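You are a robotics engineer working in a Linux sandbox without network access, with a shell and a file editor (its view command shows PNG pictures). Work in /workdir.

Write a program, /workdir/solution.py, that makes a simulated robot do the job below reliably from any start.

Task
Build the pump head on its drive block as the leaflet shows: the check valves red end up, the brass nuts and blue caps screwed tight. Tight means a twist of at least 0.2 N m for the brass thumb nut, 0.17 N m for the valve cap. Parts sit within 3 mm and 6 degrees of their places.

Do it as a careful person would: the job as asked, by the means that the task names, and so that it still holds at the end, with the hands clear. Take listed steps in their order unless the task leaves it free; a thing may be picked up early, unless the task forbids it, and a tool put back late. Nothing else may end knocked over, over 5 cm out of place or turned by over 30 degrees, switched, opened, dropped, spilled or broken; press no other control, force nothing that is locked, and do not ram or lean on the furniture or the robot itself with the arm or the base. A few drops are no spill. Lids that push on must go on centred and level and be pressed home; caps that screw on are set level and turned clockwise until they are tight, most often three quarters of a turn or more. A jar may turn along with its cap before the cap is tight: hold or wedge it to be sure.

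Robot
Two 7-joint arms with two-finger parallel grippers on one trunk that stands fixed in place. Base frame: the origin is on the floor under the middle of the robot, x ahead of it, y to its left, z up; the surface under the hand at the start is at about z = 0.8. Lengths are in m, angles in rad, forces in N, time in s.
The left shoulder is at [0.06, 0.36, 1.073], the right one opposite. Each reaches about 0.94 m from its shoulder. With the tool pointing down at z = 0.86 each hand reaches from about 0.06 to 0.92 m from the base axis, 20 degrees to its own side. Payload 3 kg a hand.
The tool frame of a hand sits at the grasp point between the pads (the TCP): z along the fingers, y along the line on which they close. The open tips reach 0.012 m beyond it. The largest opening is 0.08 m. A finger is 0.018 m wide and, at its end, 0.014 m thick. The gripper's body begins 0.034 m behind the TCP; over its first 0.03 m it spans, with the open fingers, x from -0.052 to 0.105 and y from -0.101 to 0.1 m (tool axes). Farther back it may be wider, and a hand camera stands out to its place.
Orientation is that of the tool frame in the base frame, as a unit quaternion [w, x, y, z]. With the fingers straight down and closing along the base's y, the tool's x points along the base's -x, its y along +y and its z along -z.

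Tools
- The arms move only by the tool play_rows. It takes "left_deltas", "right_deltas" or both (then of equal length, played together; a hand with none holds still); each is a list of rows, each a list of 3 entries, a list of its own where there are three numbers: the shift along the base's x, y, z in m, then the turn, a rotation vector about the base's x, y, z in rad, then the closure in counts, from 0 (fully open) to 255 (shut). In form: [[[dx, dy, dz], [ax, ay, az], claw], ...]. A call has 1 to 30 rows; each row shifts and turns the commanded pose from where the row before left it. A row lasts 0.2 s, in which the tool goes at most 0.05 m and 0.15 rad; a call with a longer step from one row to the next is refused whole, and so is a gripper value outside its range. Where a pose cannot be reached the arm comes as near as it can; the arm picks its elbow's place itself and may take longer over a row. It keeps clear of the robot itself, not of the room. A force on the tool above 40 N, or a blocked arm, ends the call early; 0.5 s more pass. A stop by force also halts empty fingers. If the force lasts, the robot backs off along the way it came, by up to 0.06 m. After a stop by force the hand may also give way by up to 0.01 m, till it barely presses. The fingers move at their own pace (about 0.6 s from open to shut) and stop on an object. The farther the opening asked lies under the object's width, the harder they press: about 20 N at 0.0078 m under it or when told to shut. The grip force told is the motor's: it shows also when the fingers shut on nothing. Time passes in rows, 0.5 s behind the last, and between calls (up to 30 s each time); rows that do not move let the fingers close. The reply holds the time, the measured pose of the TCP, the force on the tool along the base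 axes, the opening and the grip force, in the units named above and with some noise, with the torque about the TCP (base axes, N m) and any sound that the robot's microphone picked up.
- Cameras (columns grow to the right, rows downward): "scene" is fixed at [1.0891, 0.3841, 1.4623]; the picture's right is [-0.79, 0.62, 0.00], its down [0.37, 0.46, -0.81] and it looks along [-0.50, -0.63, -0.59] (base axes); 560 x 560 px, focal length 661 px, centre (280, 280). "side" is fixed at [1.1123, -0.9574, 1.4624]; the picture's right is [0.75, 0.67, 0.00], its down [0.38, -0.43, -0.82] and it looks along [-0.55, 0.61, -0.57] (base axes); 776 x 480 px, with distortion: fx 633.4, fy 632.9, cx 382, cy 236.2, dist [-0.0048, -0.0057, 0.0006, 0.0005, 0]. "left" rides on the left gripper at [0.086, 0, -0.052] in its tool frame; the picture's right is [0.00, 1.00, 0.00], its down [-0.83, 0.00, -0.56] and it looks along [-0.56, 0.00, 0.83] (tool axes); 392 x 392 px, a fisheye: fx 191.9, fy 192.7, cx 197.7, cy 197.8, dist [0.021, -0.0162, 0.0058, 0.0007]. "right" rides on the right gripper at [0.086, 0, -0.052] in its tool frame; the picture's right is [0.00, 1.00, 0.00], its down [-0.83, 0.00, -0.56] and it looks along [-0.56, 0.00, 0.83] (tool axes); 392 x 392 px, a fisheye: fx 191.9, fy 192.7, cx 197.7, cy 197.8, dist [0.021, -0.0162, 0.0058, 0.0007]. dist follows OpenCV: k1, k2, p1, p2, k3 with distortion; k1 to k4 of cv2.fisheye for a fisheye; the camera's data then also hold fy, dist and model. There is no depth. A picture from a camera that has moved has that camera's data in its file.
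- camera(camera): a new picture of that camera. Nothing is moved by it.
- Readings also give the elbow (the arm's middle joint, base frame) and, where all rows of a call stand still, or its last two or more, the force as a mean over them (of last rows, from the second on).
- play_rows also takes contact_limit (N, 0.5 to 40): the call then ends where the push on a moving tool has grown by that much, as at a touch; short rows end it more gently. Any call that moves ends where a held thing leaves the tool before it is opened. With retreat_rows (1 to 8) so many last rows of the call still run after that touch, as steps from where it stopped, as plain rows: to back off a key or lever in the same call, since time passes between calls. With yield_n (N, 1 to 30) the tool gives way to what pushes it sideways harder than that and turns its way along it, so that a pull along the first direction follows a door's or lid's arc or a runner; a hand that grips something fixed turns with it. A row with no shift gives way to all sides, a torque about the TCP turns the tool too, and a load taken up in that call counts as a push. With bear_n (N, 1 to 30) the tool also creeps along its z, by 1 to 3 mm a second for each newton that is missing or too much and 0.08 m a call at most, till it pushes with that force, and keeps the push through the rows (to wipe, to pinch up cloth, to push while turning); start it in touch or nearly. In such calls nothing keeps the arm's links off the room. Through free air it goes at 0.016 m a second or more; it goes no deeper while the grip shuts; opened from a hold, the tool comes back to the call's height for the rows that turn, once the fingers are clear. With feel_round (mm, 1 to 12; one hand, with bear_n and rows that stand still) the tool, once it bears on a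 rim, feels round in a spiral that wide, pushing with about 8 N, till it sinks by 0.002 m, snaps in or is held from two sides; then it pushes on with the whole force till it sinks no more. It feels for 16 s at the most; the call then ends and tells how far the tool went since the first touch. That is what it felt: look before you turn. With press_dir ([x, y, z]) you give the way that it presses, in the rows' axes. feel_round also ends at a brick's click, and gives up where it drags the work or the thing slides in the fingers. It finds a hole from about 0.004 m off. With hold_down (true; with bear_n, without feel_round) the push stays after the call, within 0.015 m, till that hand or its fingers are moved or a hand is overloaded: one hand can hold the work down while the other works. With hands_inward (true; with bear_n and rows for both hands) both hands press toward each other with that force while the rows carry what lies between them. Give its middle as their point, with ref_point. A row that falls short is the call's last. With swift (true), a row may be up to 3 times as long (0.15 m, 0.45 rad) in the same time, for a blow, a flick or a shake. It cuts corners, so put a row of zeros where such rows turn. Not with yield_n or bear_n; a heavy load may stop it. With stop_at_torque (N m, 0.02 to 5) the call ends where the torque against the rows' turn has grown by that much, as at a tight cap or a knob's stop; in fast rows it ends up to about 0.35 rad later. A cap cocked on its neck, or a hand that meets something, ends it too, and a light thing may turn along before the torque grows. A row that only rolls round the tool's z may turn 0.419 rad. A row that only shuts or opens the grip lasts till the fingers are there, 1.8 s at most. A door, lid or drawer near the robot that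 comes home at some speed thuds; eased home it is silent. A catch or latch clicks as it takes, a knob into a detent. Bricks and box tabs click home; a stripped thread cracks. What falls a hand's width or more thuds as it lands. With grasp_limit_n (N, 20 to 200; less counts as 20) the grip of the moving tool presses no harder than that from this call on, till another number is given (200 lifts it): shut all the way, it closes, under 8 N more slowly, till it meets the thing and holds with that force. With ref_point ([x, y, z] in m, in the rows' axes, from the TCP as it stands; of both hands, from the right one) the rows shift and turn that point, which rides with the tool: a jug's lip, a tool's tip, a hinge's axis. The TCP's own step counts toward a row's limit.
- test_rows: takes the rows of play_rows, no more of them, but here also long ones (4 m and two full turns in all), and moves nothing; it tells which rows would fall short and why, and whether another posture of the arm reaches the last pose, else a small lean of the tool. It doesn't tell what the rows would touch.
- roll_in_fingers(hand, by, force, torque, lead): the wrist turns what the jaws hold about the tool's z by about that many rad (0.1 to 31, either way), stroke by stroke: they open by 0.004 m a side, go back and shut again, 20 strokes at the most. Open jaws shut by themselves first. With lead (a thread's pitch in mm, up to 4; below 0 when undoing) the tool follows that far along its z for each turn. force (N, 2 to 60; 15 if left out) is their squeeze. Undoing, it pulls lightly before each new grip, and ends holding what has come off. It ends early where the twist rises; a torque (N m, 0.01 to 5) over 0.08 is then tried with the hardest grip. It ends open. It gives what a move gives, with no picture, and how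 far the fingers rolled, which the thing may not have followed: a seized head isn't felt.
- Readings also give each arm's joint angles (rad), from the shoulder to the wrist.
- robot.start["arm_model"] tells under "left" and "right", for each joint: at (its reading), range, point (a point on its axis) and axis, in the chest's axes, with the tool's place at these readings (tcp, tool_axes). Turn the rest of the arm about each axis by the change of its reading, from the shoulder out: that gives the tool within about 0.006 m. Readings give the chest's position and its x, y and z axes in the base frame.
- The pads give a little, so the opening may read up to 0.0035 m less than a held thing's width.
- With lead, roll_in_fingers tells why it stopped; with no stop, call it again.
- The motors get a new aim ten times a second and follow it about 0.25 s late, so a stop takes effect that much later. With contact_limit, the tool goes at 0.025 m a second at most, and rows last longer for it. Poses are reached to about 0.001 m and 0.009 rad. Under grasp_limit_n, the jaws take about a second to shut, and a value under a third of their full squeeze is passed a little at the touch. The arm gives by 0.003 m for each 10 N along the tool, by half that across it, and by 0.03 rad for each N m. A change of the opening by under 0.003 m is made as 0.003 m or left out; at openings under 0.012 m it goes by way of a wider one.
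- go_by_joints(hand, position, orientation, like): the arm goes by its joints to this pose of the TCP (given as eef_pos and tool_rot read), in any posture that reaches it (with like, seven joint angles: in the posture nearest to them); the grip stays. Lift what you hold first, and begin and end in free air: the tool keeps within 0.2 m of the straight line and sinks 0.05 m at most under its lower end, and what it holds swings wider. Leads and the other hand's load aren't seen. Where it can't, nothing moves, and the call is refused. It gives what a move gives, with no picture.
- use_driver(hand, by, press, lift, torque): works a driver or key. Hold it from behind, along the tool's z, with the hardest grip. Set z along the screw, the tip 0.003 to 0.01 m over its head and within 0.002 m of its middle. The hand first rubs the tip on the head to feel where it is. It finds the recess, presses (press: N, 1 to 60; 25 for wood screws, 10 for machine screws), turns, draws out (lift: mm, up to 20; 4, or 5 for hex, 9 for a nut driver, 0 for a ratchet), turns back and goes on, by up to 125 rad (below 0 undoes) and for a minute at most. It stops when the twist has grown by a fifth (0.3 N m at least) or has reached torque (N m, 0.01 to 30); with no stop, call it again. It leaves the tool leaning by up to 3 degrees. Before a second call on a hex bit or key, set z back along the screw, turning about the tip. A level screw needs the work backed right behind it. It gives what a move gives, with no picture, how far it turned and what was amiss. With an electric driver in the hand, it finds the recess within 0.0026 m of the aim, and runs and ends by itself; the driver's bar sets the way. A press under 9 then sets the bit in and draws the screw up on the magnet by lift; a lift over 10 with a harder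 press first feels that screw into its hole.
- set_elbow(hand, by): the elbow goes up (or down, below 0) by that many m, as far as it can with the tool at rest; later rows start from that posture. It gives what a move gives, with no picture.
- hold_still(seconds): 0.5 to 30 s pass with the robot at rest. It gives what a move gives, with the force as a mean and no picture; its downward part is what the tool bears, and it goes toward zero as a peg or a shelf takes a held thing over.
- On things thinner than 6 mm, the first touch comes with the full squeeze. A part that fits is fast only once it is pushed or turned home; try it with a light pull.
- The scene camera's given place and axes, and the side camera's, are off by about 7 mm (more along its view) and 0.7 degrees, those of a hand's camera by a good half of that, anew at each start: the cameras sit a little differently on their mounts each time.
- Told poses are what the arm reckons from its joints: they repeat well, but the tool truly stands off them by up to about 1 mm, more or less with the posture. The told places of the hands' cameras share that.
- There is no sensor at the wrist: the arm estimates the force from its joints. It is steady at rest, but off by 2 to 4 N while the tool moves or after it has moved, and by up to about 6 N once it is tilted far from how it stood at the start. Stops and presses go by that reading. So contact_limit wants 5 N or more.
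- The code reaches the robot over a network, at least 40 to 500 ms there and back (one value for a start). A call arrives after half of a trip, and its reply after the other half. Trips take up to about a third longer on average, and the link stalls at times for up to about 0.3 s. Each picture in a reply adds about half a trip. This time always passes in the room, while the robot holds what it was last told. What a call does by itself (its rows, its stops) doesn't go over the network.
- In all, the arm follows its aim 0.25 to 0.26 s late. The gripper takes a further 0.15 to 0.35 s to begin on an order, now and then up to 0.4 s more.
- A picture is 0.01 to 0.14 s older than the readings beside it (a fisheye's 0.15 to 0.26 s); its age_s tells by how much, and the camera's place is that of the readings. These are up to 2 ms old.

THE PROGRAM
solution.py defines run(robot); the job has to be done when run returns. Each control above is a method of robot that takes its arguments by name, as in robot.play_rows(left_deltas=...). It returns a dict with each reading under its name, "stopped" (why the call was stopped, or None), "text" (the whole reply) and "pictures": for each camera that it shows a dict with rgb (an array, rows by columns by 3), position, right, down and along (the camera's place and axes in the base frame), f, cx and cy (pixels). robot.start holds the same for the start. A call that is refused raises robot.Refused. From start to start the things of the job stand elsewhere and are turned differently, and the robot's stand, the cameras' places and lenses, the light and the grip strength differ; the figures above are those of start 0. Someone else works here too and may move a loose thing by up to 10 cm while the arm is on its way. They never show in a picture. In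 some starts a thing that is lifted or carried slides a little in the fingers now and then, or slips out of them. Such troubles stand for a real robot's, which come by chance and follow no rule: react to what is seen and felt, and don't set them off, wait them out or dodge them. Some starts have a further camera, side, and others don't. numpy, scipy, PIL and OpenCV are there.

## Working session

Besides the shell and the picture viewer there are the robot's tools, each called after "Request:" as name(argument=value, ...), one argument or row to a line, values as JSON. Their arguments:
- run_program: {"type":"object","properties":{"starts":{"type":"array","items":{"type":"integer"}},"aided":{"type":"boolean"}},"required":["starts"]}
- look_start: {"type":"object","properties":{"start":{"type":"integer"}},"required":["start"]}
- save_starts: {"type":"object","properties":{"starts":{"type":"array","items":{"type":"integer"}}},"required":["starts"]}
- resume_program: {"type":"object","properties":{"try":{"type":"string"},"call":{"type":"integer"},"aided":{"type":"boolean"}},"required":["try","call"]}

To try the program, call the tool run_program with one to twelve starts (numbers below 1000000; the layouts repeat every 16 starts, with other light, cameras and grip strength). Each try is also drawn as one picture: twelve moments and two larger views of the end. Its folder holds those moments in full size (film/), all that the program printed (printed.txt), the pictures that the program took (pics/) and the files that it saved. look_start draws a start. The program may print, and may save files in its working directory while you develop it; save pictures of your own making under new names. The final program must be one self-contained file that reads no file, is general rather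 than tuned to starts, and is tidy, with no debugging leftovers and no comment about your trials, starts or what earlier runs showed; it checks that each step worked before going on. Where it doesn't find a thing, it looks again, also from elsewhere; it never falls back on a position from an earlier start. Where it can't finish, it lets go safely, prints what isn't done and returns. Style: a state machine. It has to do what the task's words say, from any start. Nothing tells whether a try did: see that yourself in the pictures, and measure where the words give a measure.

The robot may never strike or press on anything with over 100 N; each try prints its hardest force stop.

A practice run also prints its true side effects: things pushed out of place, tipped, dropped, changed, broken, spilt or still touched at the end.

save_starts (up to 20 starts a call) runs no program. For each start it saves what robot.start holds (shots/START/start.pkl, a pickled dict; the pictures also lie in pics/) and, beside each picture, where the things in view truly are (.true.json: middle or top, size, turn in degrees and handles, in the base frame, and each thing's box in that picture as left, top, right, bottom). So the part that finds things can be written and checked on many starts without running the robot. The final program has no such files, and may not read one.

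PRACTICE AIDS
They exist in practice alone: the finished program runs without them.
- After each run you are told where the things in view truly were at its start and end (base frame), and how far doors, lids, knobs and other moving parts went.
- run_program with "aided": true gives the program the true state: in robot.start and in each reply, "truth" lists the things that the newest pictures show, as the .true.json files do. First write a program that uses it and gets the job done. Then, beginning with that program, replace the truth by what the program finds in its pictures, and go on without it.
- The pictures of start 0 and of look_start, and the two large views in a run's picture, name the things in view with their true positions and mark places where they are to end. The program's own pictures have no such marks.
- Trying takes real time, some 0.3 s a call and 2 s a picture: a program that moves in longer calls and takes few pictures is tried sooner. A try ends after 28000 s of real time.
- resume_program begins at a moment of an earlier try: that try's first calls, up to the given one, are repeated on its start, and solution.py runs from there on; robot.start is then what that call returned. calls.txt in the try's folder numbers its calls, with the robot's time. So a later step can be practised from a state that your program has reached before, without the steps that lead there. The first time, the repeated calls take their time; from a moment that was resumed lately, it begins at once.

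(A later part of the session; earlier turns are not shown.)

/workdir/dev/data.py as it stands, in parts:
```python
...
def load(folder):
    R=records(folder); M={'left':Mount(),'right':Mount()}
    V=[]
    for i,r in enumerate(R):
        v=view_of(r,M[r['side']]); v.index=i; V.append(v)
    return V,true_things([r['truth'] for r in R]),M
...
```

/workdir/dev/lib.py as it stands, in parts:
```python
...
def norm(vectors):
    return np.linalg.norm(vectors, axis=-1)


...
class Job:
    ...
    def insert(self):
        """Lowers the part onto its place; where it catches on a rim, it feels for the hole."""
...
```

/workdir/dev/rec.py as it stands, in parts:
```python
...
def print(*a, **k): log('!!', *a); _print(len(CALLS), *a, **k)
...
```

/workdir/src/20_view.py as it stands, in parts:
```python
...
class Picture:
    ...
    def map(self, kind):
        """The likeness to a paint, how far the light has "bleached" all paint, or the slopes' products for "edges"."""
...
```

Request:
run_program(
  starts=[174,190,191,192,193,194,195,196,197,198,199,200],
)

```text
start 174: the program ran to its end; ended at 2136 s after 1615 calls; force stops 0; side effects: none; picture: runs/049_start174/film.png
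truly, at the start (base frame, m): pump drive block middle [0.682, -0.243, 0.852], turned 105.0 degrees; wash plate middle [0.729, -0.471, 0.809], turned -50.0 degrees; pump head middle [0.623, -0.562, 0.821], turned -83.0 degrees; piston middle [0.61, -0.045, 0.839], turned 90.0 degrees; piston seal middle [0.53, -0.012, 0.804], turned -46.0 degrees; check valve middle [0.864, -0.117, 0.812], turned -82.0 degrees; piston middle [0.61, 0.0, 0.839], turned 90.0 degrees; piston seal middle [0.428, -0.016, 0.804], turned 123.0 degrees; check valve middle [0.719, 0.139, 0.812], turned 125.0 degrees; link capillary middle [0.665, 0.003, 0.823], turned -96.0 degrees; brass thumb nut middle [0.827, -0.304, 0.808], turned 122.0 degrees; valve cap middle [0.821, -0.076, 0.813], turned 82.0 degrees; brass thumb nut middle [0.547, -0.381, 0.808], turned 177.0 degrees; valve cap middle [0.831, -0.256, 0.813], turned 22.0 degrees; leaflet middle [0.416, -0.405, 0.933], turned 90.0 degrees; piston holder middle [0.61, 0.03, 0.81], turned 90.0 degrees
truly, at the end (base frame, m): pump drive block middle [0.68, -0.243, 0.852], turned 104.0 degrees; wash plate middle [0.68, -0.243, 0.859], turned 104.0 degrees; pump head middle [0.681, -0.243, 0.889], turned -76.0 degrees; piston middle [0.686, -0.268, 0.859], turned 74.0 degrees; piston seal middle [0.686, -0.268, 0.872], turned -61.0 degrees; check valve middle [0.687, -0.268, 0.908], turned -67.0 degrees; piston middle [0.674, -0.219, 0.859], turned 73.0 degrees; piston seal middle [0.674, -0.219, 0.872], turned 92.0 degrees; check valve middle [0.674, -0.219, 0.908], turned 111.0 degrees; link capillary middle [0.681, -0.243, 0.945], turned -76.0 degrees; brass thumb nut middle [0.697, -0.309, 0.904], turned 108.0 degrees; valve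 cap middle [0.674, -0.219, 0.917], turned 71.0 degrees; brass thumb nut middle [0.663, -0.177, 0.904], turned 163.0 degrees; valve cap middle [0.687, -0.267, 0.917], turned 27.0 degrees; leaflet middle [0.416, -0.405, 0.933], turned 90.0 degrees
done: all parts are seated, and the nuts and caps took their twist

start 190: the program ran to its end; ended at 2119 s after 1513 calls; force stops 0; side effects: none; picture: runs/049_start190/film.png
truly, at the start (base frame, m): pump drive block middle [0.682, -0.243, 0.852], turned 105.0 degrees; wash plate middle [0.729, -0.471, 0.809], turned -50.0 degrees; pump head middle [0.623, -0.562, 0.821], turned -83.0 degrees; piston middle [0.61, -0.045, 0.839], turned 90.0 degrees; piston seal middle [0.53, -0.012, 0.804], turned -46.0 degrees; check valve middle [0.864, -0.117, 0.812], turned -82.0 degrees; piston middle [0.61, 0.0, 0.839], turned 90.0 degrees; piston seal middle [0.428, -0.016, 0.804], turned 123.0 degrees; check valve middle [0.719, 0.139, 0.812], turned 125.0 degrees; link capillary middle [0.665, 0.003, 0.823], turned -96.0 degrees; brass thumb nut middle [0.827, -0.304, 0.808], turned 122.0 degrees; valve cap middle [0.821, -0.076, 0.813], turned 82.0 degrees; brass thumb nut middle [0.547, -0.381, 0.808], turned 177.0 degrees; valve cap middle [0.831, -0.256, 0.813], turned 22.0 degrees; leaflet middle [0.416, -0.405, 0.933], turned 90.0 degrees; check valve holder middle [0.718, -0.036, 0.807], turned 109.0 degrees
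truly, at the end (base frame, m): pump drive block middle [0.68, -0.243, 0.852], turned 105.0 degrees; wash plate middle [0.681, -0.244, 0.859], turned 105.0 degrees; pump head middle [0.68, -0.243, 0.889], turned -75.0 degrees; piston middle [0.687, -0.268, 0.859], turned 71.0 degrees; piston seal middle [0.687, -0.267, 0.872], turned -61.0 degrees; check valve middle [0.687, -0.267, 0.908], turned -66.0 degrees; piston middle [0.674, -0.219, 0.859], turned 75.0 degrees; piston seal middle [0.674, -0.219, 0.872], turned 94.0 degrees; check valve middle [0.674, -0.219, 0.908], turned 111.0 degrees; link capillary middle [0.68, -0.243, 0.945], turned -75.0 degrees; brass thumb nut middle [0.698, -0.309, 0.904], turned 106.0 degrees; valve cap middle [0.674, -0.219, 0.917], turned 73.0 degrees; brass thumb nut middle [0.663, -0.178, 0.904], turned 165.0 degrees; valve cap middle [0.686, -0.267, 0.917], turned 42.0 degrees; leaflet middle [0.416, -0.405, 0.933], turned 90.0 degrees
the valve cap is not where it was
done: all parts are seated, and the nuts and caps took their twist

start 191: the program ran to its end; ended at 2223 s after 1610 calls; force stops 0; side effects: none; picture: runs/049_start191/film.png
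truly, at the start (base frame, m): pump drive block middle [0.791, -0.376, 0.852], turned -26.0 degrees; wash plate middle [0.611, -0.593, 0.809], turned 107.0 degrees; pump head middle [0.616, -0.285, 0.821], turned -94.0 degrees; piston middle [0.543, -0.049, 0.839], turned 61.0 degrees; piston seal middle [0.488, -0.221, 0.804], turned -126.0 degrees; check valve middle [0.736, -0.12, 0.818], turned 70.0 degrees; piston middle [0.565, -0.009, 0.839], turned 61.0 degrees; piston seal middle [0.798, 0.08, 0.804], turned -70.0 degrees; check valve middle [0.736, 0.103, 0.812], turned 117.0 degrees; link capillary middle [0.546, -0.11, 0.823], turned 156.0 degrees; brass thumb nut middle [0.9, -0.525, 0.808], turned 27.0 degrees; valve cap middle [0.88, -0.179, 0.813], turned 2.0 degrees; brass thumb nut middle [0.79, -0.227, 0.808], turned -12.0 degrees; valve cap middle [0.918, -0.064, 0.813], turned -107.0 degrees; leaflet middle [0.425, -0.481, 0.933], turned 91.0 degrees; piston holder middle [0.579, 0.017, 0.81], turned 61.0 degrees
truly, at the end (base frame, m): pump drive block middle [0.79, -0.376, 0.852], turned -27.0 degrees; wash plate middle [0.79, -0.376, 0.859], turned -27.0 degrees; pump head middle [0.79, -0.376, 0.889], turned 153.0 degrees; piston middle [0.813, -0.387, 0.859], turned 19.0 degrees; piston seal middle [0.813, -0.387, 0.872], turned -165.0 degrees; check valve middle [0.813, -0.387, 0.908], turned 48.0 degrees; piston middle [0.768, -0.365, 0.859], turned 24.0 degrees; piston seal middle [0.768, -0.365, 0.872], turned -97.0 degrees; check valve middle [0.768, -0.365, 0.908], turned 16.0 degrees; link capillary middle [0.79, -0.376, 0.945], turned 153.0 degrees; brass thumb nut middle [0.73, -0.345, 0.904], turned 42.0 degrees; valve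 cap middle [0.813, -0.387, 0.917], turned -38.0 degrees; brass thumb nut middle [0.851, -0.407, 0.904], turned -56.0 degrees; valve cap middle [0.768, -0.365, 0.917], turned -172.0 degrees; leaflet middle [0.424, -0.481, 0.933], turned 91.0 degrees
pick: the piston is not in the fingers
pick: the piston seal is not between the fingers
done: all parts are seated, and the nuts and caps took their twist

start 192: the program ran to its end; ended at 1865 s after 1435 calls; force stops 1, the hardest at 45 N; side effects: none; picture: runs/049_start192/film.png
truly, at the start (base frame, m): pump drive block middle [0.619, -0.279, 0.852], turned 94.0 degrees; wash plate middle [0.785, -0.439, 0.809], turned -46.0 degrees; pump head middle [0.604, -0.436, 0.821], turned 10.0 degrees; piston middle [0.595, -0.059, 0.839], turned 89.0 degrees; piston seal middle [0.702, 0.065, 0.804], turned -74.0 degrees; check valve middle [0.745, -0.029, 0.812], turned -171.0 degrees; piston middle [0.595, -0.014, 0.839], turned 89.0 degrees; piston seal middle [0.447, -0.086, 0.804], turned -173.0 degrees; check valve middle [0.464, 0.067, 0.812], turned -112.0 degrees; link capillary middle [0.48, -0.117, 0.823], turned -107.0 degrees; brass thumb nut middle [0.68, -0.011, 0.808], turned -44.0 degrees; valve cap middle [0.731, -0.246, 0.813], turned -17.0 degrees; brass thumb nut middle [0.52, -0.225, 0.808], turned -12.0 degrees; valve cap middle [0.803, -0.079, 0.813], turned -148.0 degrees; piston holder middle [0.596, 0.016, 0.81], turned 89.0 degrees; leaflet middle [0.395, -0.581, 0.933], turned 86.0 degrees
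truly, at the end (base frame, m): pump drive block middle [0.616, -0.28, 0.852], turned 94.0 degrees; wash plate middle [0.616, -0.28, 0.859], turned 94.0 degrees; pump head middle [0.616, -0.279, 0.889], turned 94.0 degrees; piston middle [0.618, -0.305, 0.859], turned 61.0 degrees; piston seal middle [0.614, -0.254, 0.872], turned -101.0 degrees; check valve middle [0.618, -0.304, 0.908], turned 164.0 degrees; piston middle [0.614, -0.254, 0.859], turned 63.0 degrees; piston seal middle [0.618, -0.304, 0.872], turned 117.0 degrees; check valve middle [0.614, -0.255, 0.908], turned -152.0 degrees; link capillary middle [0.616, -0.279, 0.945], turned 94.0 degrees; brass thumb nut middle [0.612, -0.212, 0.904], turned -99.0 degrees; valve cap middle [0.618, -0.304, 0.917], turned -155.0 degrees; brass thumb nut middle [0.62, -0.347, 0.904], turned 5.0 degrees; valve cap middle [0.614, -0.254, 0.917], turned -178.0 degrees; leaflet middle [0.395, -0.581, 0.933], turned 86.0 degrees
tighten: the right wrist did not get round (stopped in row 18 (right hand): the force on the tool passed its limit at 45 N (the readings are from after the stop); the commanded pose is now the measured one)
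pick: the valve cap is not between the fingers
done: all parts are seated, and the nuts and caps took their twist

start 193: the program ran to its end; ended at 2076 s after 1553 calls; force stops 0; side effects: none; picture: runs/049_start193/film.png
truly, at the start (base frame, m): pump drive block middle [0.665, -0.298, 0.852], turned -67.0 degrees; wash plate middle [0.819, -0.367, 0.809], turned 91.0 degrees; pump head middle [0.612, -0.525, 0.821], turned 67.0 degrees; piston middle [0.535, -0.092, 0.839], turned 124.0 degrees; piston seal middle [0.899, 0.036, 0.804], turned 69.0 degrees; check valve middle [0.827, -0.142, 0.812], turned 143.0 degrees; piston middle [0.51, -0.055, 0.839], turned 124.0 degrees; piston seal middle [0.927, -0.228, 0.804], turned 151.0 degrees; check valve middle [0.547, 0.198, 0.812], turned 43.0 degrees; link capillary middle [0.673, 0.132, 0.823], turned -164.0 degrees; brass thumb nut middle [0.727, -0.111, 0.808], turned 102.0 degrees; valve cap middle [0.902, 0.141, 0.813], turned -106.0 degrees; brass thumb nut middle [0.61, -0.036, 0.808], turned 127.0 degrees; valve cap middle [0.834, -0.22, 0.813], turned 128.0 degrees; leaflet middle [0.434, -0.412, 0.933], turned 89.0 degrees; check valve holder middle [0.7, 0.01, 0.807], turned 90.0 degrees
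truly, at the end (base frame, m): pump drive block middle [0.664, -0.298, 0.852], turned -68.0 degrees; wash plate middle [0.664, -0.298, 0.859], turned 112.0 degrees; pump head middle [0.664, -0.298, 0.889], turned 112.0 degrees; piston middle [0.673, -0.321, 0.859], turned 100.0 degrees; piston seal middle [0.673, -0.321, 0.872], turned 76.0 degrees; check valve middle [0.673, -0.321, 0.908], turned 135.0 degrees; piston middle [0.654, -0.275, 0.859], turned 98.0 degrees; piston seal middle [0.655, -0.275, 0.872], turned -175.0 degrees; check valve middle [0.655, -0.275, 0.908], turned 6.0 degrees; link capillary middle [0.664, -0.298, 0.945], turned 112.0 degrees; brass thumb nut middle [0.689, -0.361, 0.904], turned 66.0 degrees; valve cap middle [0.655, -0.275, 0.917], turned -139.0 degrees; brass thumb nut middle [0.638, -0.235, 0.904], turned 65.0 degrees; valve cap middle [0.673, -0.321, 0.917], turned 99.0 degrees; leaflet middle [0.434, -0.413, 0.933], turned 89.0 degrees
move_leaflet: the leaflet is not to be seen
pick: the brass thumb nut is not between the fingers
done: all parts are seated, and the nuts and caps took their twist

start 194: the program ran to its end; ended at 1796 s after 1439 calls; force stops 0; side effects: none; picture: runs/049_start194/film.png
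truly, at the start (base frame, m): pump drive block middle [0.662, -0.306, 0.852], turned 89.0 degrees; wash plate middle [0.944, -0.438, 0.809], turned 89.0 degrees; pump head middle [0.614, -0.616, 0.821], turned -66.0 degrees; piston middle [0.552, -0.127, 0.839], turned 97.0 degrees; piston seal middle [0.575, -0.273, 0.804], turned 159.0 degrees; check valve middle [0.79, -0.197, 0.812], turned -168.0 degrees; piston middle [0.546, -0.083, 0.839], turned 97.0 degrees; piston seal middle [0.751, -0.029, 0.804], turned 46.0 degrees; check valve middle [0.613, 0.044, 0.812], turned 151.0 degrees; link capillary middle [0.599, 0.134, 0.823], turned 13.0 degrees; brass thumb nut middle [0.767, -0.368, 0.808], turned 124.0 degrees; valve cap middle [0.816, -0.131, 0.813], turned -144.0 degrees; brass thumb nut middle [0.582, -0.451, 0.808], turned 131.0 degrees; valve cap middle [0.78, -0.444, 0.813], turned -106.0 degrees; leaflet middle [0.421, -0.482, 0.933], turned 89.0 degrees; piston holder middle [0.542, -0.053, 0.81], turned 97.0 degrees
truly, at the end (base frame, m): pump drive block middle [0.661, -0.306, 0.852], turned 89.0 degrees; wash plate middle [0.662, -0.306, 0.859], turned 89.0 degrees; pump head middle [0.661, -0.305, 0.889], turned 89.0 degrees; piston middle [0.661, -0.33, 0.859], turned 78.0 degrees; piston seal middle [0.661, -0.33, 0.872], turned -172.0 degrees; check valve middle [0.661, -0.33, 0.908], turned 177.0 degrees; piston middle [0.662, -0.28, 0.859], turned 77.0 degrees; piston seal middle [0.662, -0.28, 0.872], turned 15.0 degrees; check valve middle [0.662, -0.28, 0.908], turned 121.0 degrees; link capillary middle [0.661, -0.305, 0.945], turned -91.0 degrees; brass thumb nut middle [0.66, -0.374, 0.904], turned 108.0 degrees; valve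 cap middle [0.662, -0.28, 0.917], turned -177.0 degrees; brass thumb nut middle [0.662, -0.238, 0.904], turned 116.0 degrees; valve cap middle [0.661, -0.33, 0.917], turned -127.0 degrees; leaflet middle [0.426, -0.482, 0.933], turned 90.0 degrees
the wash plate has slid in the fingers
done: all parts are seated, and the nuts and caps took their twist

start 195: the program ran to its end; ended at 2403 s after 1660 calls; force stops 1, the hardest at 48 N; side effects: none; picture: runs/049_start195/film.png
truly, at the start (base frame, m): pump drive block middle [0.653, -0.193, 0.852], turned 108.0 degrees; wash plate middle [0.933, -0.281, 0.809], turned 15.0 degrees; pump head middle [0.628, -0.478, 0.821], turned 53.0 degrees; piston middle [0.574, -0.013, 0.839], turned 81.0 degrees; piston seal middle [0.726, 0.185, 0.804], turned 38.0 degrees; check valve middle [0.788, -0.029, 0.812], turned 64.0 degrees; piston middle [0.581, 0.032, 0.839], turned 81.0 degrees; piston seal middle [0.886, -0.021, 0.804], turned 0.0 degrees; check valve middle [0.847, 0.064, 0.812], turned -137.0 degrees; link capillary middle [0.672, 0.141, 0.823], turned 5.0 degrees; brass thumb nut middle [0.862, -0.19, 0.808], turned -14.0 degrees; valve cap middle [0.777, -0.104, 0.813], turned -104.0 degrees; brass thumb nut middle [0.477, -0.126, 0.808], turned -159.0 degrees; valve cap middle [0.796, -0.263, 0.813], turned 73.0 degrees; leaflet middle [0.428, -0.369, 0.933], turned 90.0 degrees; piston holder middle [0.586, 0.061, 0.81], turned 81.0 degrees
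truly, at the end (base frame, m): pump drive block middle [0.65, -0.193, 0.852], turned 107.0 degrees; wash plate middle [0.65, -0.193, 0.859], turned 107.0 degrees; pump head middle [0.65, -0.193, 0.889], turned 107.0 degrees; piston middle [0.658, -0.217, 0.859], turned 60.0 degrees; piston seal middle [0.643, -0.169, 0.872], turned 11.0 degrees; check valve middle [0.657, -0.218, 0.908], turned 51.0 degrees; piston middle [0.643, -0.17, 0.859], turned 61.0 degrees; piston seal middle [0.658, -0.217, 0.872], turned -125.0 degrees; check valve middle [0.643, -0.17, 0.908], turned -151.0 degrees; link capillary middle [0.65, -0.194, 0.945], turned 107.0 degrees; brass thumb nut middle [0.631, -0.128, 0.904], turned -42.0 degrees; valve cap middle [0.657, -0.217, 0.917], turned -128.0 degrees; brass thumb nut middle [0.67, -0.259, 0.904], turned 161.0 degrees; valve cap middle [0.643, -0.169, 0.917], turned 51.0 degrees; leaflet middle [0.428, -0.37, 0.933], turned 90.0 degrees
tighten: the right wrist did not get round (stopped in row 18 (right hand): the force on the tool passed its limit at 48 N (the readings are from after the stop); the commanded pose is now the measured one)
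done: all parts are seated, and the nuts and caps took their twist

start 196: the program ran to its end; ended at 2227 s after 1595 calls; force stops 1, the hardest at 40 N; side effects: none; picture: runs/049_start196/film.png
truly, at the start (base frame, m): pump drive block middle [0.555, -0.261, 0.852], turned -91.0 degrees; wash plate middle [0.82, -0.315, 0.809], turned -161.0 degrees; pump head middle [0.654, -0.557, 0.821], turned 23.0 degrees; piston middle [0.559, -0.075, 0.839], turned 86.0 degrees; piston seal middle [0.465, -0.175, 0.804], turned -35.0 degrees; check valve middle [0.668, -0.202, 0.812], turned 37.0 degrees; piston middle [0.562, -0.03, 0.839], turned 86.0 degrees; piston seal middle [0.744, 0.087, 0.804], turned -83.0 degrees; check valve middle [0.504, 0.053, 0.812], turned 88.0 degrees; link capillary middle [0.663, 0.11, 0.823], turned -92.0 degrees; brass thumb nut middle [0.754, -0.141, 0.808], turned 75.0 degrees; valve cap middle [0.449, -0.233, 0.813], turned 165.0 degrees; brass thumb nut middle [0.832, -0.184, 0.808], turned 8.0 degrees; valve cap middle [0.475, -0.037, 0.813], turned -94.0 degrees; leaflet middle [0.381, -0.512, 0.933], turned 90.0 degrees; piston holder middle [0.564, 0.0, 0.81], turned 86.0 degrees
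truly, at the end (base frame, m): pump drive block middle [0.555, -0.261, 0.852], turned -91.0 degrees; wash plate middle [0.555, -0.261, 0.859], turned -91.0 degrees; pump head middle [0.555, -0.261, 0.889], turned 89.0 degrees; piston middle [0.554, -0.286, 0.859], turned 77.0 degrees; piston seal middle [0.554, -0.286, 0.872], turned -97.0 degrees; check valve middle [0.555, -0.286, 0.908], turned 51.0 degrees; piston middle [0.555, -0.236, 0.859], turned 77.0 degrees; piston seal middle [0.555, -0.236, 0.872], turned 171.0 degrees; check valve middle [0.556, -0.236, 0.908], turned 57.0 degrees; link capillary middle [0.555, -0.261, 0.945], turned -91.0 degrees; brass thumb nut middle [0.553, -0.329, 0.904], turned 38.0 degrees; valve cap middle [0.555, -0.286, 0.917], turned 167.0 degrees; brass thumb nut middle [0.557, -0.193, 0.904], turned -22.0 degrees; valve cap middle [0.556, -0.236, 0.917], turned -153.0 degrees; leaflet middle [0.381, -0.512, 0.933], turned 90.0 degrees
tighten: the right wrist did not get round (stopped in row 17 (right hand): the force on the tool passed its limit at 40 N (the readings are from after the stop); the commanded pose is now the measured one)
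pick: the brass thumb nut is not between the fingers
pick: the brass thumb nut has left the fingers
the valve cap has slid in the fingers
done: all parts are seated, and the nuts and caps took their twist

start 197: the program ran to its end; ended at 2139 s after 1480 calls; force stops 0; side effects: none; picture: runs/049_start197/film.png
truly, at the start (base frame, m): pump drive block middle [0.67, -0.13, 0.852], turned 90.0 degrees; wash plate middle [0.809, -0.452, 0.809], turned 177.0 degrees; pump head middle [0.608, -0.398, 0.821], turned 108.0 degrees; piston middle [0.646, 0.03, 0.839], turned 91.0 degrees; piston seal middle [0.553, 0.08, 0.804], turned 142.0 degrees; check valve middle [0.772, -0.093, 0.812], turned 150.0 degrees; piston middle [0.645, 0.075, 0.839], turned 91.0 degrees; piston seal middle [0.768, 0.209, 0.804], turned 153.0 degrees; check valve middle [0.728, 0.122, 0.812], turned -152.0 degrees; link capillary middle [0.853, 0.061, 0.823], turned 71.0 degrees; brass thumb nut middle [0.553, -0.113, 0.808], turned -176.0 degrees; valve cap middle [0.787, -0.153, 0.813], turned -4.0 degrees; brass thumb nut middle [0.774, -0.005, 0.808], turned -145.0 degrees; valve cap middle [0.825, -0.073, 0.813], turned -9.0 degrees; leaflet middle [0.433, -0.417, 0.933], turned 94.0 degrees; piston holder middle [0.645, 0.105, 0.81], turned 91.0 degrees
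truly, at the end (base frame, m): pump drive block middle [0.668, -0.131, 0.852], turned 89.0 degrees; wash plate middle [0.668, -0.131, 0.859], turned -91.0 degrees; pump head middle [0.669, -0.13, 0.889], turned 89.0 degrees; piston middle [0.668, -0.156, 0.859], turned 73.0 degrees; piston seal middle [0.668, -0.156, 0.872], turned 108.0 degrees; check valve middle [0.668, -0.155, 0.908], turned 47.0 degrees; piston middle [0.669, -0.106, 0.859], turned 74.0 degrees; piston seal middle [0.669, -0.106, 0.872], turned 123.0 degrees; check valve middle [0.669, -0.105, 0.908], turned 178.0 degrees; link capillary middle [0.669, -0.13, 0.945], turned -91.0 degrees; brass thumb nut middle [0.668, -0.199, 0.904], turned 167.0 degrees; valve cap middle [0.668, -0.155, 0.917], turned -11.0 degrees; brass thumb nut middle [0.669, -0.063, 0.904], turned 163.0 degrees; valve cap middle [0.669, -0.105, 0.917], turned -130.0 degrees; leaflet middle [0.433, -0.417, 0.933], turned 94.0 degrees
done: all parts are seated, and the nuts and caps took their twist

start 198: the program ran to its end; ended at 2258 s after 1439 calls; force stops 0; side effects: none; picture: runs/049_start198/film.png
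truly, at the start (base frame, m): pump drive block middle [0.724, 0.131, 0.852], turned -90.0 degrees; wash plate middle [0.763, 0.414, 0.809], turned 8.0 degrees; pump head middle [0.596, 0.345, 0.821], turned -115.0 degrees; piston middle [0.779, -0.05, 0.839], turned -90.0 degrees; piston seal middle [0.565, -0.165, 0.804], turned -60.0 degrees; check valve middle [0.58, 0.094, 0.812], turned 138.0 degrees; piston middle [0.779, -0.095, 0.839], turned -90.0 degrees; piston seal middle [0.859, -0.194, 0.804], turned -153.0 degrees; check valve middle [0.632, -0.27, 0.812], turned -57.0 degrees; link capillary middle [0.531, -0.091, 0.823], turned 158.0 degrees; brass thumb nut middle [0.448, 0.083, 0.808], turned 107.0 degrees; valve cap middle [0.816, 0.046, 0.813], turned 86.0 degrees; brass thumb nut middle [0.513, 0.136, 0.808], turned 174.0 degrees; valve cap middle [0.531, 0.046, 0.813], turned 118.0 degrees; check valve holder middle [0.7, -0.06, 0.807], turned -90.0 degrees; piston holder middle [0.779, -0.125, 0.81], turned -90.0 degrees
truly, at the end (base frame, m): pump drive block middle [0.722, 0.132, 0.852], turned -91.0 degrees; wash plate middle [0.722, 0.132, 0.859], turned -91.0 degrees; pump head middle [0.723, 0.132, 0.889], turned -91.0 degrees; piston middle [0.722, 0.107, 0.859], turned -78.0 degrees; piston seal middle [0.722, 0.107, 0.872], turned -32.0 degrees; check valve middle [0.722, 0.108, 0.908], turned 152.0 degrees; piston middle [0.723, 0.157, 0.859], turned -61.0 degrees; piston seal middle [0.723, 0.157, 0.872], turned -109.0 degrees; check valve middle [0.723, 0.158, 0.908], turned -28.0 degrees; link capillary middle [0.722, 0.133, 0.945], turned -91.0 degrees; brass thumb nut middle [0.723, 0.2, 0.904], turned 88.0 degrees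; valve cap middle [0.723, 0.157, 0.917], turned 75.0 degrees; brass thumb nut middle [0.721, 0.064, 0.904], turned 157.0 degrees; valve cap middle [0.722, 0.107, 0.917], turned 106.0 degrees
done: all parts are seated, and the nuts and caps took their twist

start 199: the program ran to its end; ended at 2070 s after 1411 calls; force stops 0; side effects: none; picture: runs/049_start199/film.png
truly, at the start (base frame, m): pump drive block middle [0.727, -0.25, 0.852], turned -166.0 degrees; wash plate middle [0.639, -0.625, 0.809], turned -154.0 degrees; pump head middle [0.676, -0.466, 0.821], turned 58.0 degrees; piston middle [0.543, -0.051, 0.839], turned 93.0 degrees; piston seal middle [0.609, 0.004, 0.804], turned 15.0 degrees; check valve middle [0.595, -0.101, 0.812], turned 44.0 degrees; piston middle [0.541, -0.006, 0.839], turned 93.0 degrees; piston seal middle [0.58, -0.154, 0.804], turned -80.0 degrees; check valve middle [0.906, -0.089, 0.812], turned 130.0 degrees; link capillary middle [0.751, -0.024, 0.823], turned 4.0 degrees; brass thumb nut middle [0.573, -0.194, 0.808], turned -108.0 degrees; valve cap middle [0.401, 0.033, 0.813], turned 47.0 degrees; brass thumb nut middle [0.748, -0.068, 0.808], turned 147.0 degrees; valve cap middle [0.632, 0.057, 0.813], turned -30.0 degrees; leaflet middle [0.44, -0.523, 0.933], turned 90.0 degrees; piston holder middle [0.539, 0.024, 0.81], turned 93.0 degrees
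truly, at the end (base frame, m): pump drive block middle [0.726, -0.25, 0.852], turned -166.0 degrees; wash plate middle [0.726, -0.25, 0.859], turned -166.0 degrees; pump head middle [0.727, -0.25, 0.889], turned 14.0 degrees; piston middle [0.702, -0.256, 0.859], turned 72.0 degrees; piston seal middle [0.75, -0.244, 0.872], turned -24.0 degrees; check valve middle [0.702, -0.256, 0.908], turned 28.0 degrees; piston middle [0.75, -0.244, 0.859], turned 70.0 degrees; piston seal middle [0.702, -0.256, 0.872], turned -81.0 degrees; check valve middle [0.751, -0.244, 0.908], turned 144.0 degrees; link capillary middle [0.726, -0.25, 0.945], turned 14.0 degrees; brass thumb nut middle [0.66, -0.267, 0.904], turned -169.0 degrees; valve cap middle [0.751, -0.244, 0.917], turned -8.0 degrees; brass thumb nut middle [0.792, -0.234, 0.904], turned 106.0 degrees; valve cap middle [0.702, -0.256, 0.917], turned -73.0 degrees; leaflet middle [0.436, -0.524, 0.933], turned 89.0 degrees
done: all parts are seated, and the nuts and caps took their twist

start 200: the program ran to its end; ended at 2302 s after 1549 calls; force stops 0; side effects: none; picture: runs/049_start200/film.png
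truly, at the start (base frame, m): pump drive block middle [0.586, -0.167, 0.852], turned 53.0 degrees; wash plate middle [0.643, -0.487, 0.809], turned -42.0 degrees; pump head middle [0.816, -0.226, 0.821], turned 123.0 degrees; piston middle [0.588, 0.044, 0.839], turned 93.0 degrees; piston seal middle [0.592, -0.022, 0.804], turned 15.0 degrees; check valve middle [0.69, 0.146, 0.812], turned -27.0 degrees; piston middle [0.586, 0.089, 0.839], turned 93.0 degrees; piston seal middle [0.801, -0.102, 0.804], turned 163.0 degrees; check valve middle [0.459, 0.141, 0.812], turned 156.0 degrees; link capillary middle [0.67, 0.226, 0.823], turned -52.0 degrees; brass thumb nut middle [0.76, -0.039, 0.808], turned -146.0 degrees; valve cap middle [0.718, -0.103, 0.813], turned -85.0 degrees; brass thumb nut middle [0.84, -0.024, 0.808], turned -119.0 degrees; valve cap middle [0.782, 0.074, 0.813], turned 51.0 degrees; leaflet middle [0.365, -0.398, 0.933], turned 89.0 degrees; piston holder middle [0.584, 0.119, 0.81], turned 93.0 degrees
truly, at the end (base frame, m): pump drive block middle [0.586, -0.168, 0.852], turned 53.0 degrees; wash plate middle [0.586, -0.167, 0.859], turned 52.0 degrees; pump head middle [0.586, -0.168, 0.889], turned 52.0 degrees; piston middle [0.571, -0.188, 0.859], turned 85.0 degrees; piston seal middle [0.571, -0.188, 0.872], turned 5.0 degrees; check valve middle [0.601, -0.148, 0.908], turned -50.0 degrees; piston middle [0.601, -0.148, 0.859], turned 54.0 degrees; piston seal middle [0.601, -0.148, 0.872], turned 102.0 degrees; check valve middle [0.571, -0.188, 0.908], turned 134.0 degrees; link capillary middle [0.586, -0.168, 0.945], turned 52.0 degrees; brass thumb nut middle [0.544, -0.222, 0.904], turned 167.0 degrees; valve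 cap middle [0.57, -0.188, 0.917], turned -92.0 degrees; brass thumb nut middle [0.627, -0.114, 0.904], turned -161.0 degrees; valve cap middle [0.601, -0.148, 0.917], turned 18.0 degrees; leaflet middle [0.365, -0.398, 0.933], turned 89.0 degrees
pick: the wash plate is not between the fingers
carry: the wash plate has left the fingers
done: all parts are seated, and the nuts and caps took their twist
```

```bash
cd /workdir && md5sum solution.py && cp solution.py old/solution_049.py && ls runs/049_start200 runs/049_start200/film | head -40 && ls dev
```

```text
df68e61d978140202c41e01d5fae1829  solution.py
runs/049_start200:
calls.txt
film
film.png
pics
printed.txt
solution.py

runs/049_start200/film:
00_0s.png
01_50s.png
02_127s.png
03_219s.png
04_339s.png
05_525s.png
06_805s.png
07_994s.png
08_1224s.png
09_1505s.png
10_2052s.png
11_2302s.png
aided.py
allrows.pkl
atplace.py
base.py
bench.py
blind.py
build.sh
cab.py
calls.py
cands
corr0.pkl
d1.py
d2.py
d3.py
data.py
dropdata.py
dropper.py
e_cap.py
e_drag.py
e_far.py
e_hand.py
e_high.py
e_mech.py
e_noise.py
e_nut.py
e_sem.py
ed.py
f1.py
f2.py
f3.py
f4.py
f5.py
f6.py
f7.py
f8.py
f9.py
fall.py
falls
falls.pkl
far.py
final.py
g1.py
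h1.py
inhand.py
judge.py
k1.py
k2.py
k3.py
k4.py
keys.py
lg.py
lib.py
lib_before.py
m0.py
mix.py
mock.py
moved.py
onblock.py
ortho.py
p1.py
p2.py
pics.py
placed.py
plans.py
r1.py
r2.py
rec.py
replan.py
s1.py
s2.py
s3.py
show.py
skip.py
slips.py
t1.py
t2.py
tail.py
top.py
tr.py
tv.py
u1.py
u2.py
u3.py
u4.py
u5.py
u6.py
u7.py
u8.py
u9.py
v1.py
w1.py
w2.py
w3.py
w4.py
x1.py
x2.py
x3.py
x4.py
x5.py
x6.py
y1.py
y2.py
y3.py
y4.py
y5.py
y6.py
z1.py
```

View /workdir/runs/049_start200/film.png

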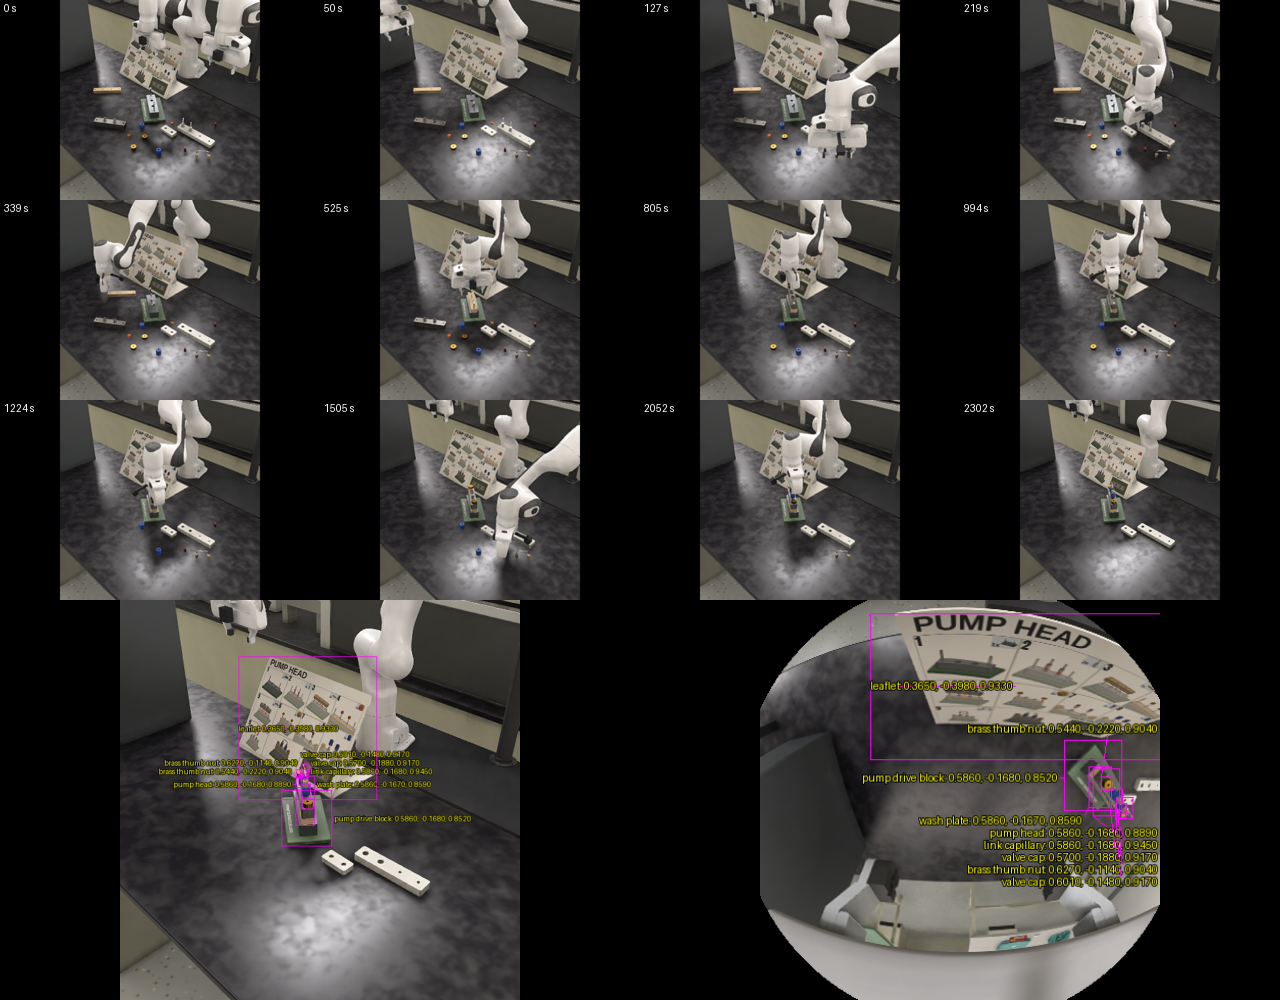

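```bash
cd /workdir && cat dev/judge.py | head -40; cat dev/calls.py; grep -n -i "stop_at_torque" runs/049_start192/calls.txt | cut -c1-400 | head; ls runs/049_start192/pics | head -5; ls runs/049_start192/pics | wc -l; head -c 1200 runs/049_start192/calls.txt
```

```text
"""checks the true end poses of a reply pasted/saved in a run folder"""
import sys,glob,os
for d in sorted(glob.glob(f'/workdir/runs/{sys.argv[1]}*')): print(d,os.listdir(d)); break
import sys; sys.path.insert(0,'/workdir/dev')
from data import *
np.set_printoptions(precision=3,suppress=True,linewidth=200)
C=pickle.load(open(sys.argv[1]+'/calls.pkl','rb')); a,b=int(sys.argv[2]),int(sys.argv[3]) if len(sys.argv)>3 else None
for i,c in list(enumerate(C))[a:b]:
    r=c['reply']; s=c['side']
    if c['control']=='camera': print(i,'look',c['tag']); continue
    if s+'_force' not in r: print(i,c['control'],r['text'][:200]); continue
    rows=c['args'].get(s+'_deltas',[])
    print(i,c['control'][:4],s[0],len(rows),{k:v for k,v in c['args'].items() if 'deltas' not in k and k!='hand'} or '',f"t{r['time_s']:.0f}",stance_of(c['pose']),'miss',((c['pose'][:3,3]-c['aim'][:3,3])*1e3).round(1),'F',r[s+'_force'],'w',r[s+'_grip_width'],'q',np.round(r[s+'_joint angles'],2) if len(sys.argv)>4 else '',(r['stopped'] or '')[:90])
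000_left.json
000_left.png
000_right.json
000_right.png
000_scene.json
480
1 1.6 s play_rows
2 1.8 s test_rows
3 5.5 s play_rows
4 7.1 s play_rows
5 7.3 s test_rows
6 9.9 s play_rows
7 10.2 s test_rows
8 12.1 s play_rows
9 12.2 s camera
10 12.5 s test_rows
11 15.5 s play_rows
12 15.7 s camera
13 15.9 s test_rows
14 19.6 s play_rows
15 19.8 s camera
16 20.0 s test_rows
17 23.1 s play_rows
18 23.2 s camera
19 23.4 s test_rows
20 27.1 s play_rows
21 27.2 s test_rows
22 29.1 s play_rows
23 29.3 s camera
24 29.5 s test_rows
25 32.6 s play_rows
26 32.7 s camera
27 33.0 s test_rows
28 36.7 s play_rows
29 36.8 s camera
30 37.1 s test_rows
31 40.1 s play_rows
32 40.3 s camera
33 43.7 s test_rows
34 47.3 s play_rows
35 50.8 s play_rows
36 50.9 s camera
37 51.2 s test_rows
38 54.8 s play_rows
39 55.0 s camera
40 55.2 s test_rows
41 57.1 s play_rows
42 57.2 s camera
43 57.5 s test_rows
44 59.8 s play_rows
45 59.9 s camera
46 60.2 s test_rows
47 63.8 s play_rows
48 64.0 s camera
49 64.2 s test_rows
50 66.1 s play_rows
51 66.2 s camera
52 67.1 s test_rows
53 70.5 s play_rows
54 70.8 s test_rows
55 76.4 s play_rows
56 76.6 s camera
57 76.8 s test_rows
58 79.3 s play_rows
59 80.5 s play_rows
60 80.7 s camera
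61 81.0 s test_rows
62 84.0 s play_rows
63 85.3 s set_elbow
64 
```

```bash
cd /workdir && cat > dev/measure.py <<'EOF'
"""true end poses (as told after a run) against their places on the block"""
import numpy as np,sys
# start: block x y yaw | plate x y z yaw | head x y z yaw | link x y z yaw | pistons, seals, valves, nuts, caps (x y z each)
R={
174:"0.680 -0.243 104|0.680 -0.243 .859 104|0.681 -0.243 .889 -76|0.681 -0.243 .945 -76|.686 -.268 .859 .674 -.219 .859|.686 -.268 .872 .674 -.219 .872|.687 -.268 .908 .674 -.219 .908|.697 -.309 .904 .663 -.177 .904|.674 -.219 .917 .687 -.267 .917",
190:"0.680 -0.243 105|.681 -.244 .859 105|.680 -.243 .889 -75|.680 -.243 .945 -75|.687 -.268 .859 .674 -.219 .859|.687 -.267 .872 .674 -.219 .872|.687 -.267 .908 .674 -.219 .908|.698 -.309 .904 .663 -.178 .904|.674 -.219 .917 .686 -.267 .917",
191:"0.790 -0.376 -27|.790 -.376 .859 -27|.790 -.376 .889 153|.790 -.376 .945 153|.813 -.387 .859 .768 -.365 .859|.813 -.387 .872 .768 -.365 .872|.813 -.387 .908 .768 -.365 .908|.730 -.345 .904 .851 -.407 .904|.813 -.387 .917 .768 -.365 .917",
192:"0.616 -0.280 94|.616 -.280 .859 94|.616 -.279 .889 94|.616 -.279 .945 94|.618 -.305 .859 .614 -.254 .859|.614 -.254 .872 .618 -.304 .872|.618 -.304 .908 .614 -.255 .908|.612 -.212 .904 .620 -.347 .904|.618 -.304 .917 .614 -.254 .917",
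193:"0.664 -0.298 -68|.664 -.298 .859 112|.664 -.298 .889 112|.664 -.298 .945 112|.673 -.321 .859 .654 -.275 .859|.673 -.321 .872 .655 -.275 .872|.673 -.321 .908 .655 -.275 .908|.689 -.361 .904 .638 -.235 .904|.655 -.275 .917 .673 -.321 .917",
194:"0.661 -0.306 89|.662 -.306 .859 89|.661 -.305 .889 89|.661 -.305 .945 -91|.661 -.330 .859 .662 -.280 .859|.661 -.330 .872 .662 -.280 .872|.661 -.330 .908 .662 -.280 .908|.660 -.374 .904 .662 -.238 .904|.662 -.280 .917 .661 -.330 .917",
195:"0.650 -0.193 107|.650 -.193 .859 107|.650 -.193 .889 107|.650 -.194 .945 107|.658 -.217 .859 .643 -.170 .859|.643 -.169 .872 .658 -.217 .872|.657 -.218 .908 .643 -.170 .908|.631 -.128 .904 .670 -.259 .904|.657 -.217 .917 .643 -.169 .917",
196:"0.555 -0.261 -91|.555 -.261 .859 -91|.555 -.261 .889 89|.555 -.261 .945 -91|.554 -.286 .859 .555 -.236 .859|.554 -.286 .872 .555 -.236 .872|.555 -.286 .908 .556 -.236 .908|.553 -.329 .904 .557 -.193 .904|.555 -.286 .917 .556 -.236 .917",
197:"0.668 -0.131 89|.668 -.131 .859 -91|.669 -.130 .889 89|.669 -.130 .945 -91|.668 -.156 .859 .669 -.106 .859|.668 -.156 .872 .669 -.106 .872|.668 -.155 .908 .669 -.105 .908|.668 -.199 .904 .669 -.063 .904|.668 -.155 .917 .669 -.105 .917",
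198:"0.722 0.132 -91|.722 .132 .859 -91|.723 .132 .889 -91|.722 .133 .945 -91|.722 .107 .859 .723 .157 .859|.722 .107 .872 .723 .157 .872|.722 .108 .908 .723 .158 .908|.723 .200 .904 .721 .064 .904|.723 .157 .917 .722 .107 .917",
199:"0.726 -0.250 -166|.726 -.250 .859 -166|.727 -.250 .889 14|.726 -.250 .945 14|.702 -.256 .859 .750 -.244 .859|.750 -.244 .872 .702 -.256 .872|.702 -.256 .908 .751 -.244 .908|.660 -.267 .904 .792 -.234 .904|.751 -.244 .917 .702 -.256 .917",
200:"0.586 -0.168 53|.586 -.167 .859 52|.586 -.168 .889 52|.586 -.168 .945 52|.571 -.188 .859 .601 -.148 .859|.571 -.188 .872 .601 -.148 .872|.601 -.148 .908 .571 -.188 .908|.544 -.222 .904 .627 -.114 .904|.570 -.188 .917 .601 -.148 .917"}
LONG=(.859,.889,.9453); PAIR=((.025,.859),(.025,.8724),(.025,.908),(.068,.9045),(.025,.917))
for s,t in R.items():
    g=[np.array(list(map(float,p.split()))) for p in t.split('|')]
    x,y,a=g[0]; u=np.array([np.cos(np.radians(a)),np.sin(np.radians(a)),0]); d=[];turn=[]
    for p,z in zip(g[1:4],LONG): d.append(np.linalg.norm(p[:3]-[x,y,z])); turn.append(abs((p[3]-a+90)%180-90))
    for p,(r,z) in zip(g[4:],PAIR):
        P=p.reshape(2,3); sg=np.sign((P-[x,y,z])@u); assert sg[0]==-sg[1]
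        d+=list(np.linalg.norm(P-[x,y,z]-sg[:,None]*r*u,axis=1))
    print(s,'worst offset %.1f mm, worst turn %.0f deg'%(1e3*max(d),max(turn)))
EOF
python dev/measure.py; grep -l "did not get round" runs/04[578]_*/printed.txt; cat dev/lg.py | head -30
```

```text
174 worst offset 1.2 mm, worst turn 0 deg
190 worst offset 1.4 mm, worst turn 0 deg
191 worst offset 0.9 mm, worst turn 0 deg
192 worst offset 1.2 mm, worst turn 0 deg
193 worst offset 0.7 mm, worst turn 0 deg
194 worst offset 1.2 mm, worst turn 0 deg
195 worst offset 1.1 mm, worst turn 0 deg
196 worst offset 1.0 mm, worst turn 0 deg
197 worst offset 1.4 mm, worst turn 0 deg
198 worst offset 1.2 mm, worst turn 0 deg
199 worst offset 1.0 mm, worst turn 0 deg
200 worst offset 1.2 mm, worst turn 1 deg
runs/045_start164/printed.txt
runs/047_start173/printed.txt
runs/047_start175/printed.txt
runs/048_start178/printed.txt
runs/048_start184/printed.txt
"""compact log: lg.py RUN [a b] [-v]"""
import sys,re
v='-v' in sys.argv; A=[a for a in sys.argv[1:] if a!='-v']
L=open(f'/workdir/runs/{A[0]}/log.txt').read().splitlines(); a,b=(int(A[1]),int(A[2])) if len(A)>1 else (0,99999)
state=''
for l in L:
    w=l.split()
    if len(w)<2 or not w[0].isdigit(): continue
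    if w[1].isupper(): state=w[1]
    if not a<=int(w[0])<=b: continue
    if w[1]=='measure' and state in('SEARCH','SWEEP') and not v: continue
    if w[1] in('hold','slide','between','over','stroke','sector','offset','felt','twisted','calibrate','leaflet') and not v: continue
    if len(A)==1 and w[1]!='!!' and w[1]!='DROPPING': continue
    l=re.sub(r'(\.\d\d\d)\d+',r'\1',l); l=re.sub(r'\s+',' ',l).replace('[ ','[').replace(' ]',']').replace('0.','.')
    for n in('brass thumb ','check ','valve c','link ','piston s','pump ','wash ','drive '): l=l.replace(n,{'valve c':'c','piston s':'s'}.get(n,''))
    if w[1]=='stock': l=re.sub(r'(\[(?:\.\d+\[[^\]]*\] ){3})(?:\.\d+\[[^\]]*\] ?)*',r'\1',l)
    print(l.strip()[:170])
```

```bash
cd /workdir && export OMP_NUM_THREADS=1 && cat > dev/tw.py <<'EOF'
import sys,glob,pickle,numpy as np,re
sys.path.insert(0,'/workdir/dev')
np.set_printoptions(precision=2,suppress=True,linewidth=200)
for d in sys.argv[1:]:
    C=pickle.load(open(d+'/calls.pkl','rb'))
    print(d)
    for i,c in enumerate(C):
        r=c['reply']; s=c['side']
        if c['control']!='play_rows': continue
        n=len(c['args'].get(s+'_deltas',[]))
        hit='passed its limit' in (r['stopped'] or '')
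        if hit:
            for j in range(i-3,i+1):
                q=C[j]['reply']
                if s+'_force' in q: print('   ',j,len(C[j]['args'].get(s+'_deltas',[])),'F',q[s+'_force'],'T',q[s+'_ft_torque'],'pos',q[s+'_eef_pos'],(q['stopped'] or '')[:70])
EOF
timeout 300 python dev/tw.py runs/045_start164 runs/047_start173 runs/047_start175 runs/048_start178 runs/048_start184
```

```text
runs/045_start164
    443 1 F [-1.5, -0.2, 23.4] T [-0.2, 0.23, 0.12] pos [0.5536, -0.3279, 0.9253] 
    444 1 F [-1.8, -0.1, 23.5] T [-0.18, 0.22, 0.16] pos [0.5535, -0.3279, 0.9253] 
    445 1 F [-2.7, 0.3, 26.0] T [-0.21, 0.21, 0.15] pos [0.5535, -0.3279, 0.9253] 
    446 18 F [0.2, 0.8, 3.3] T [0.12, 0.08, 0.07] pos [0.5527, -0.3343, 0.9253] stopped in row 17 (right hand): the force on the tool passed its limit
runs/047_start173
    498 1 F [-3.1, -0.9, 17.0] T [0.07, 0.23, 0.13] pos [0.6542, -0.1302, 0.925] 
    499 1 F [-3.1, -2.7, 22.2] T [0.01, 0.25, 0.16] pos [0.6542, -0.1302, 0.925] 
    500 1 F [-1.3, -1.0, 23.6] T [0.02, 0.25, 0.14] pos [0.6542, -0.1302, 0.925] 
    501 18 F [0.1, 0.3, 1.6] T [0.14, 0.07, 0.12] pos [0.6547, -0.1379, 0.9251] stopped in row 18 (right hand): the force on the tool passed its limit
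runs/047_start175
    890 1 F [-4.5, 1.0, 21.2] T [-0.07, 0.1, 0.41] pos [0.7308, -0.3451, 0.9253] 
    891 1 F [-2.7, 0.3, 23.3] T [-0.12, 0.09, 0.43] pos [0.7308, -0.3452, 0.9253] 
    892 1 F [-3.2, 0.5, 24.4] T [-0.12, 0.09, 0.44] pos [0.7308, -0.3452, 0.9253] 
    893 18 F [-2.9, 0.3, 2.0] T [-0.11, -0.35, 0.21] pos [0.729, -0.3536, 0.9255] stopped in row 18 (right hand): the force on the tool passed its limit
runs/048_start178
    667 1 F [-5.5, -0.7, 22.4] T [-0.28, 0.4, 0.19] pos [0.6609, -0.3724, 0.9251] 
    668 1 F [-2.8, 0.1, 22.9] T [-0.33, 0.43, 0.14] pos [0.6609, -0.3724, 0.9252] 
    669 1 F [0.3, -0.6, 24.0] T [-0.32, 0.43, 0.19] pos [0.6607, -0.3725, 0.9252] 
    670 18 F [-1.0, -0.8, 2.5] T [0.08, -0.11, -0.01] pos [0.659, -0.3805, 0.9252] stopped in row 18 (right hand): the force on the tool passed its limit
runs/048_start184
    1024 1 F [-3.7, -0.6, 16.8] T [-0.1, 0.19, 0.2] pos [0.569, -0.188, 0.9423] 
    1025 1 F [-2.7, -2.1, 20.3] T [-0.14, 0.18, 0.21] pos [0.569, -0.188, 0.9423] 
    1026 1 F [-3.7, -2.5, 24.3] T [-0.19, 0.23, 0.2] pos [0.5691, -0.1879, 0.9423] 
    1027 18 F [1.4, 0.8, 0.6] T [0.0, 0.12, -0.2] pos [0.569, -0.1944, 0.9425] stopped in row 18 (right hand): the force on the tool passed its limit
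```

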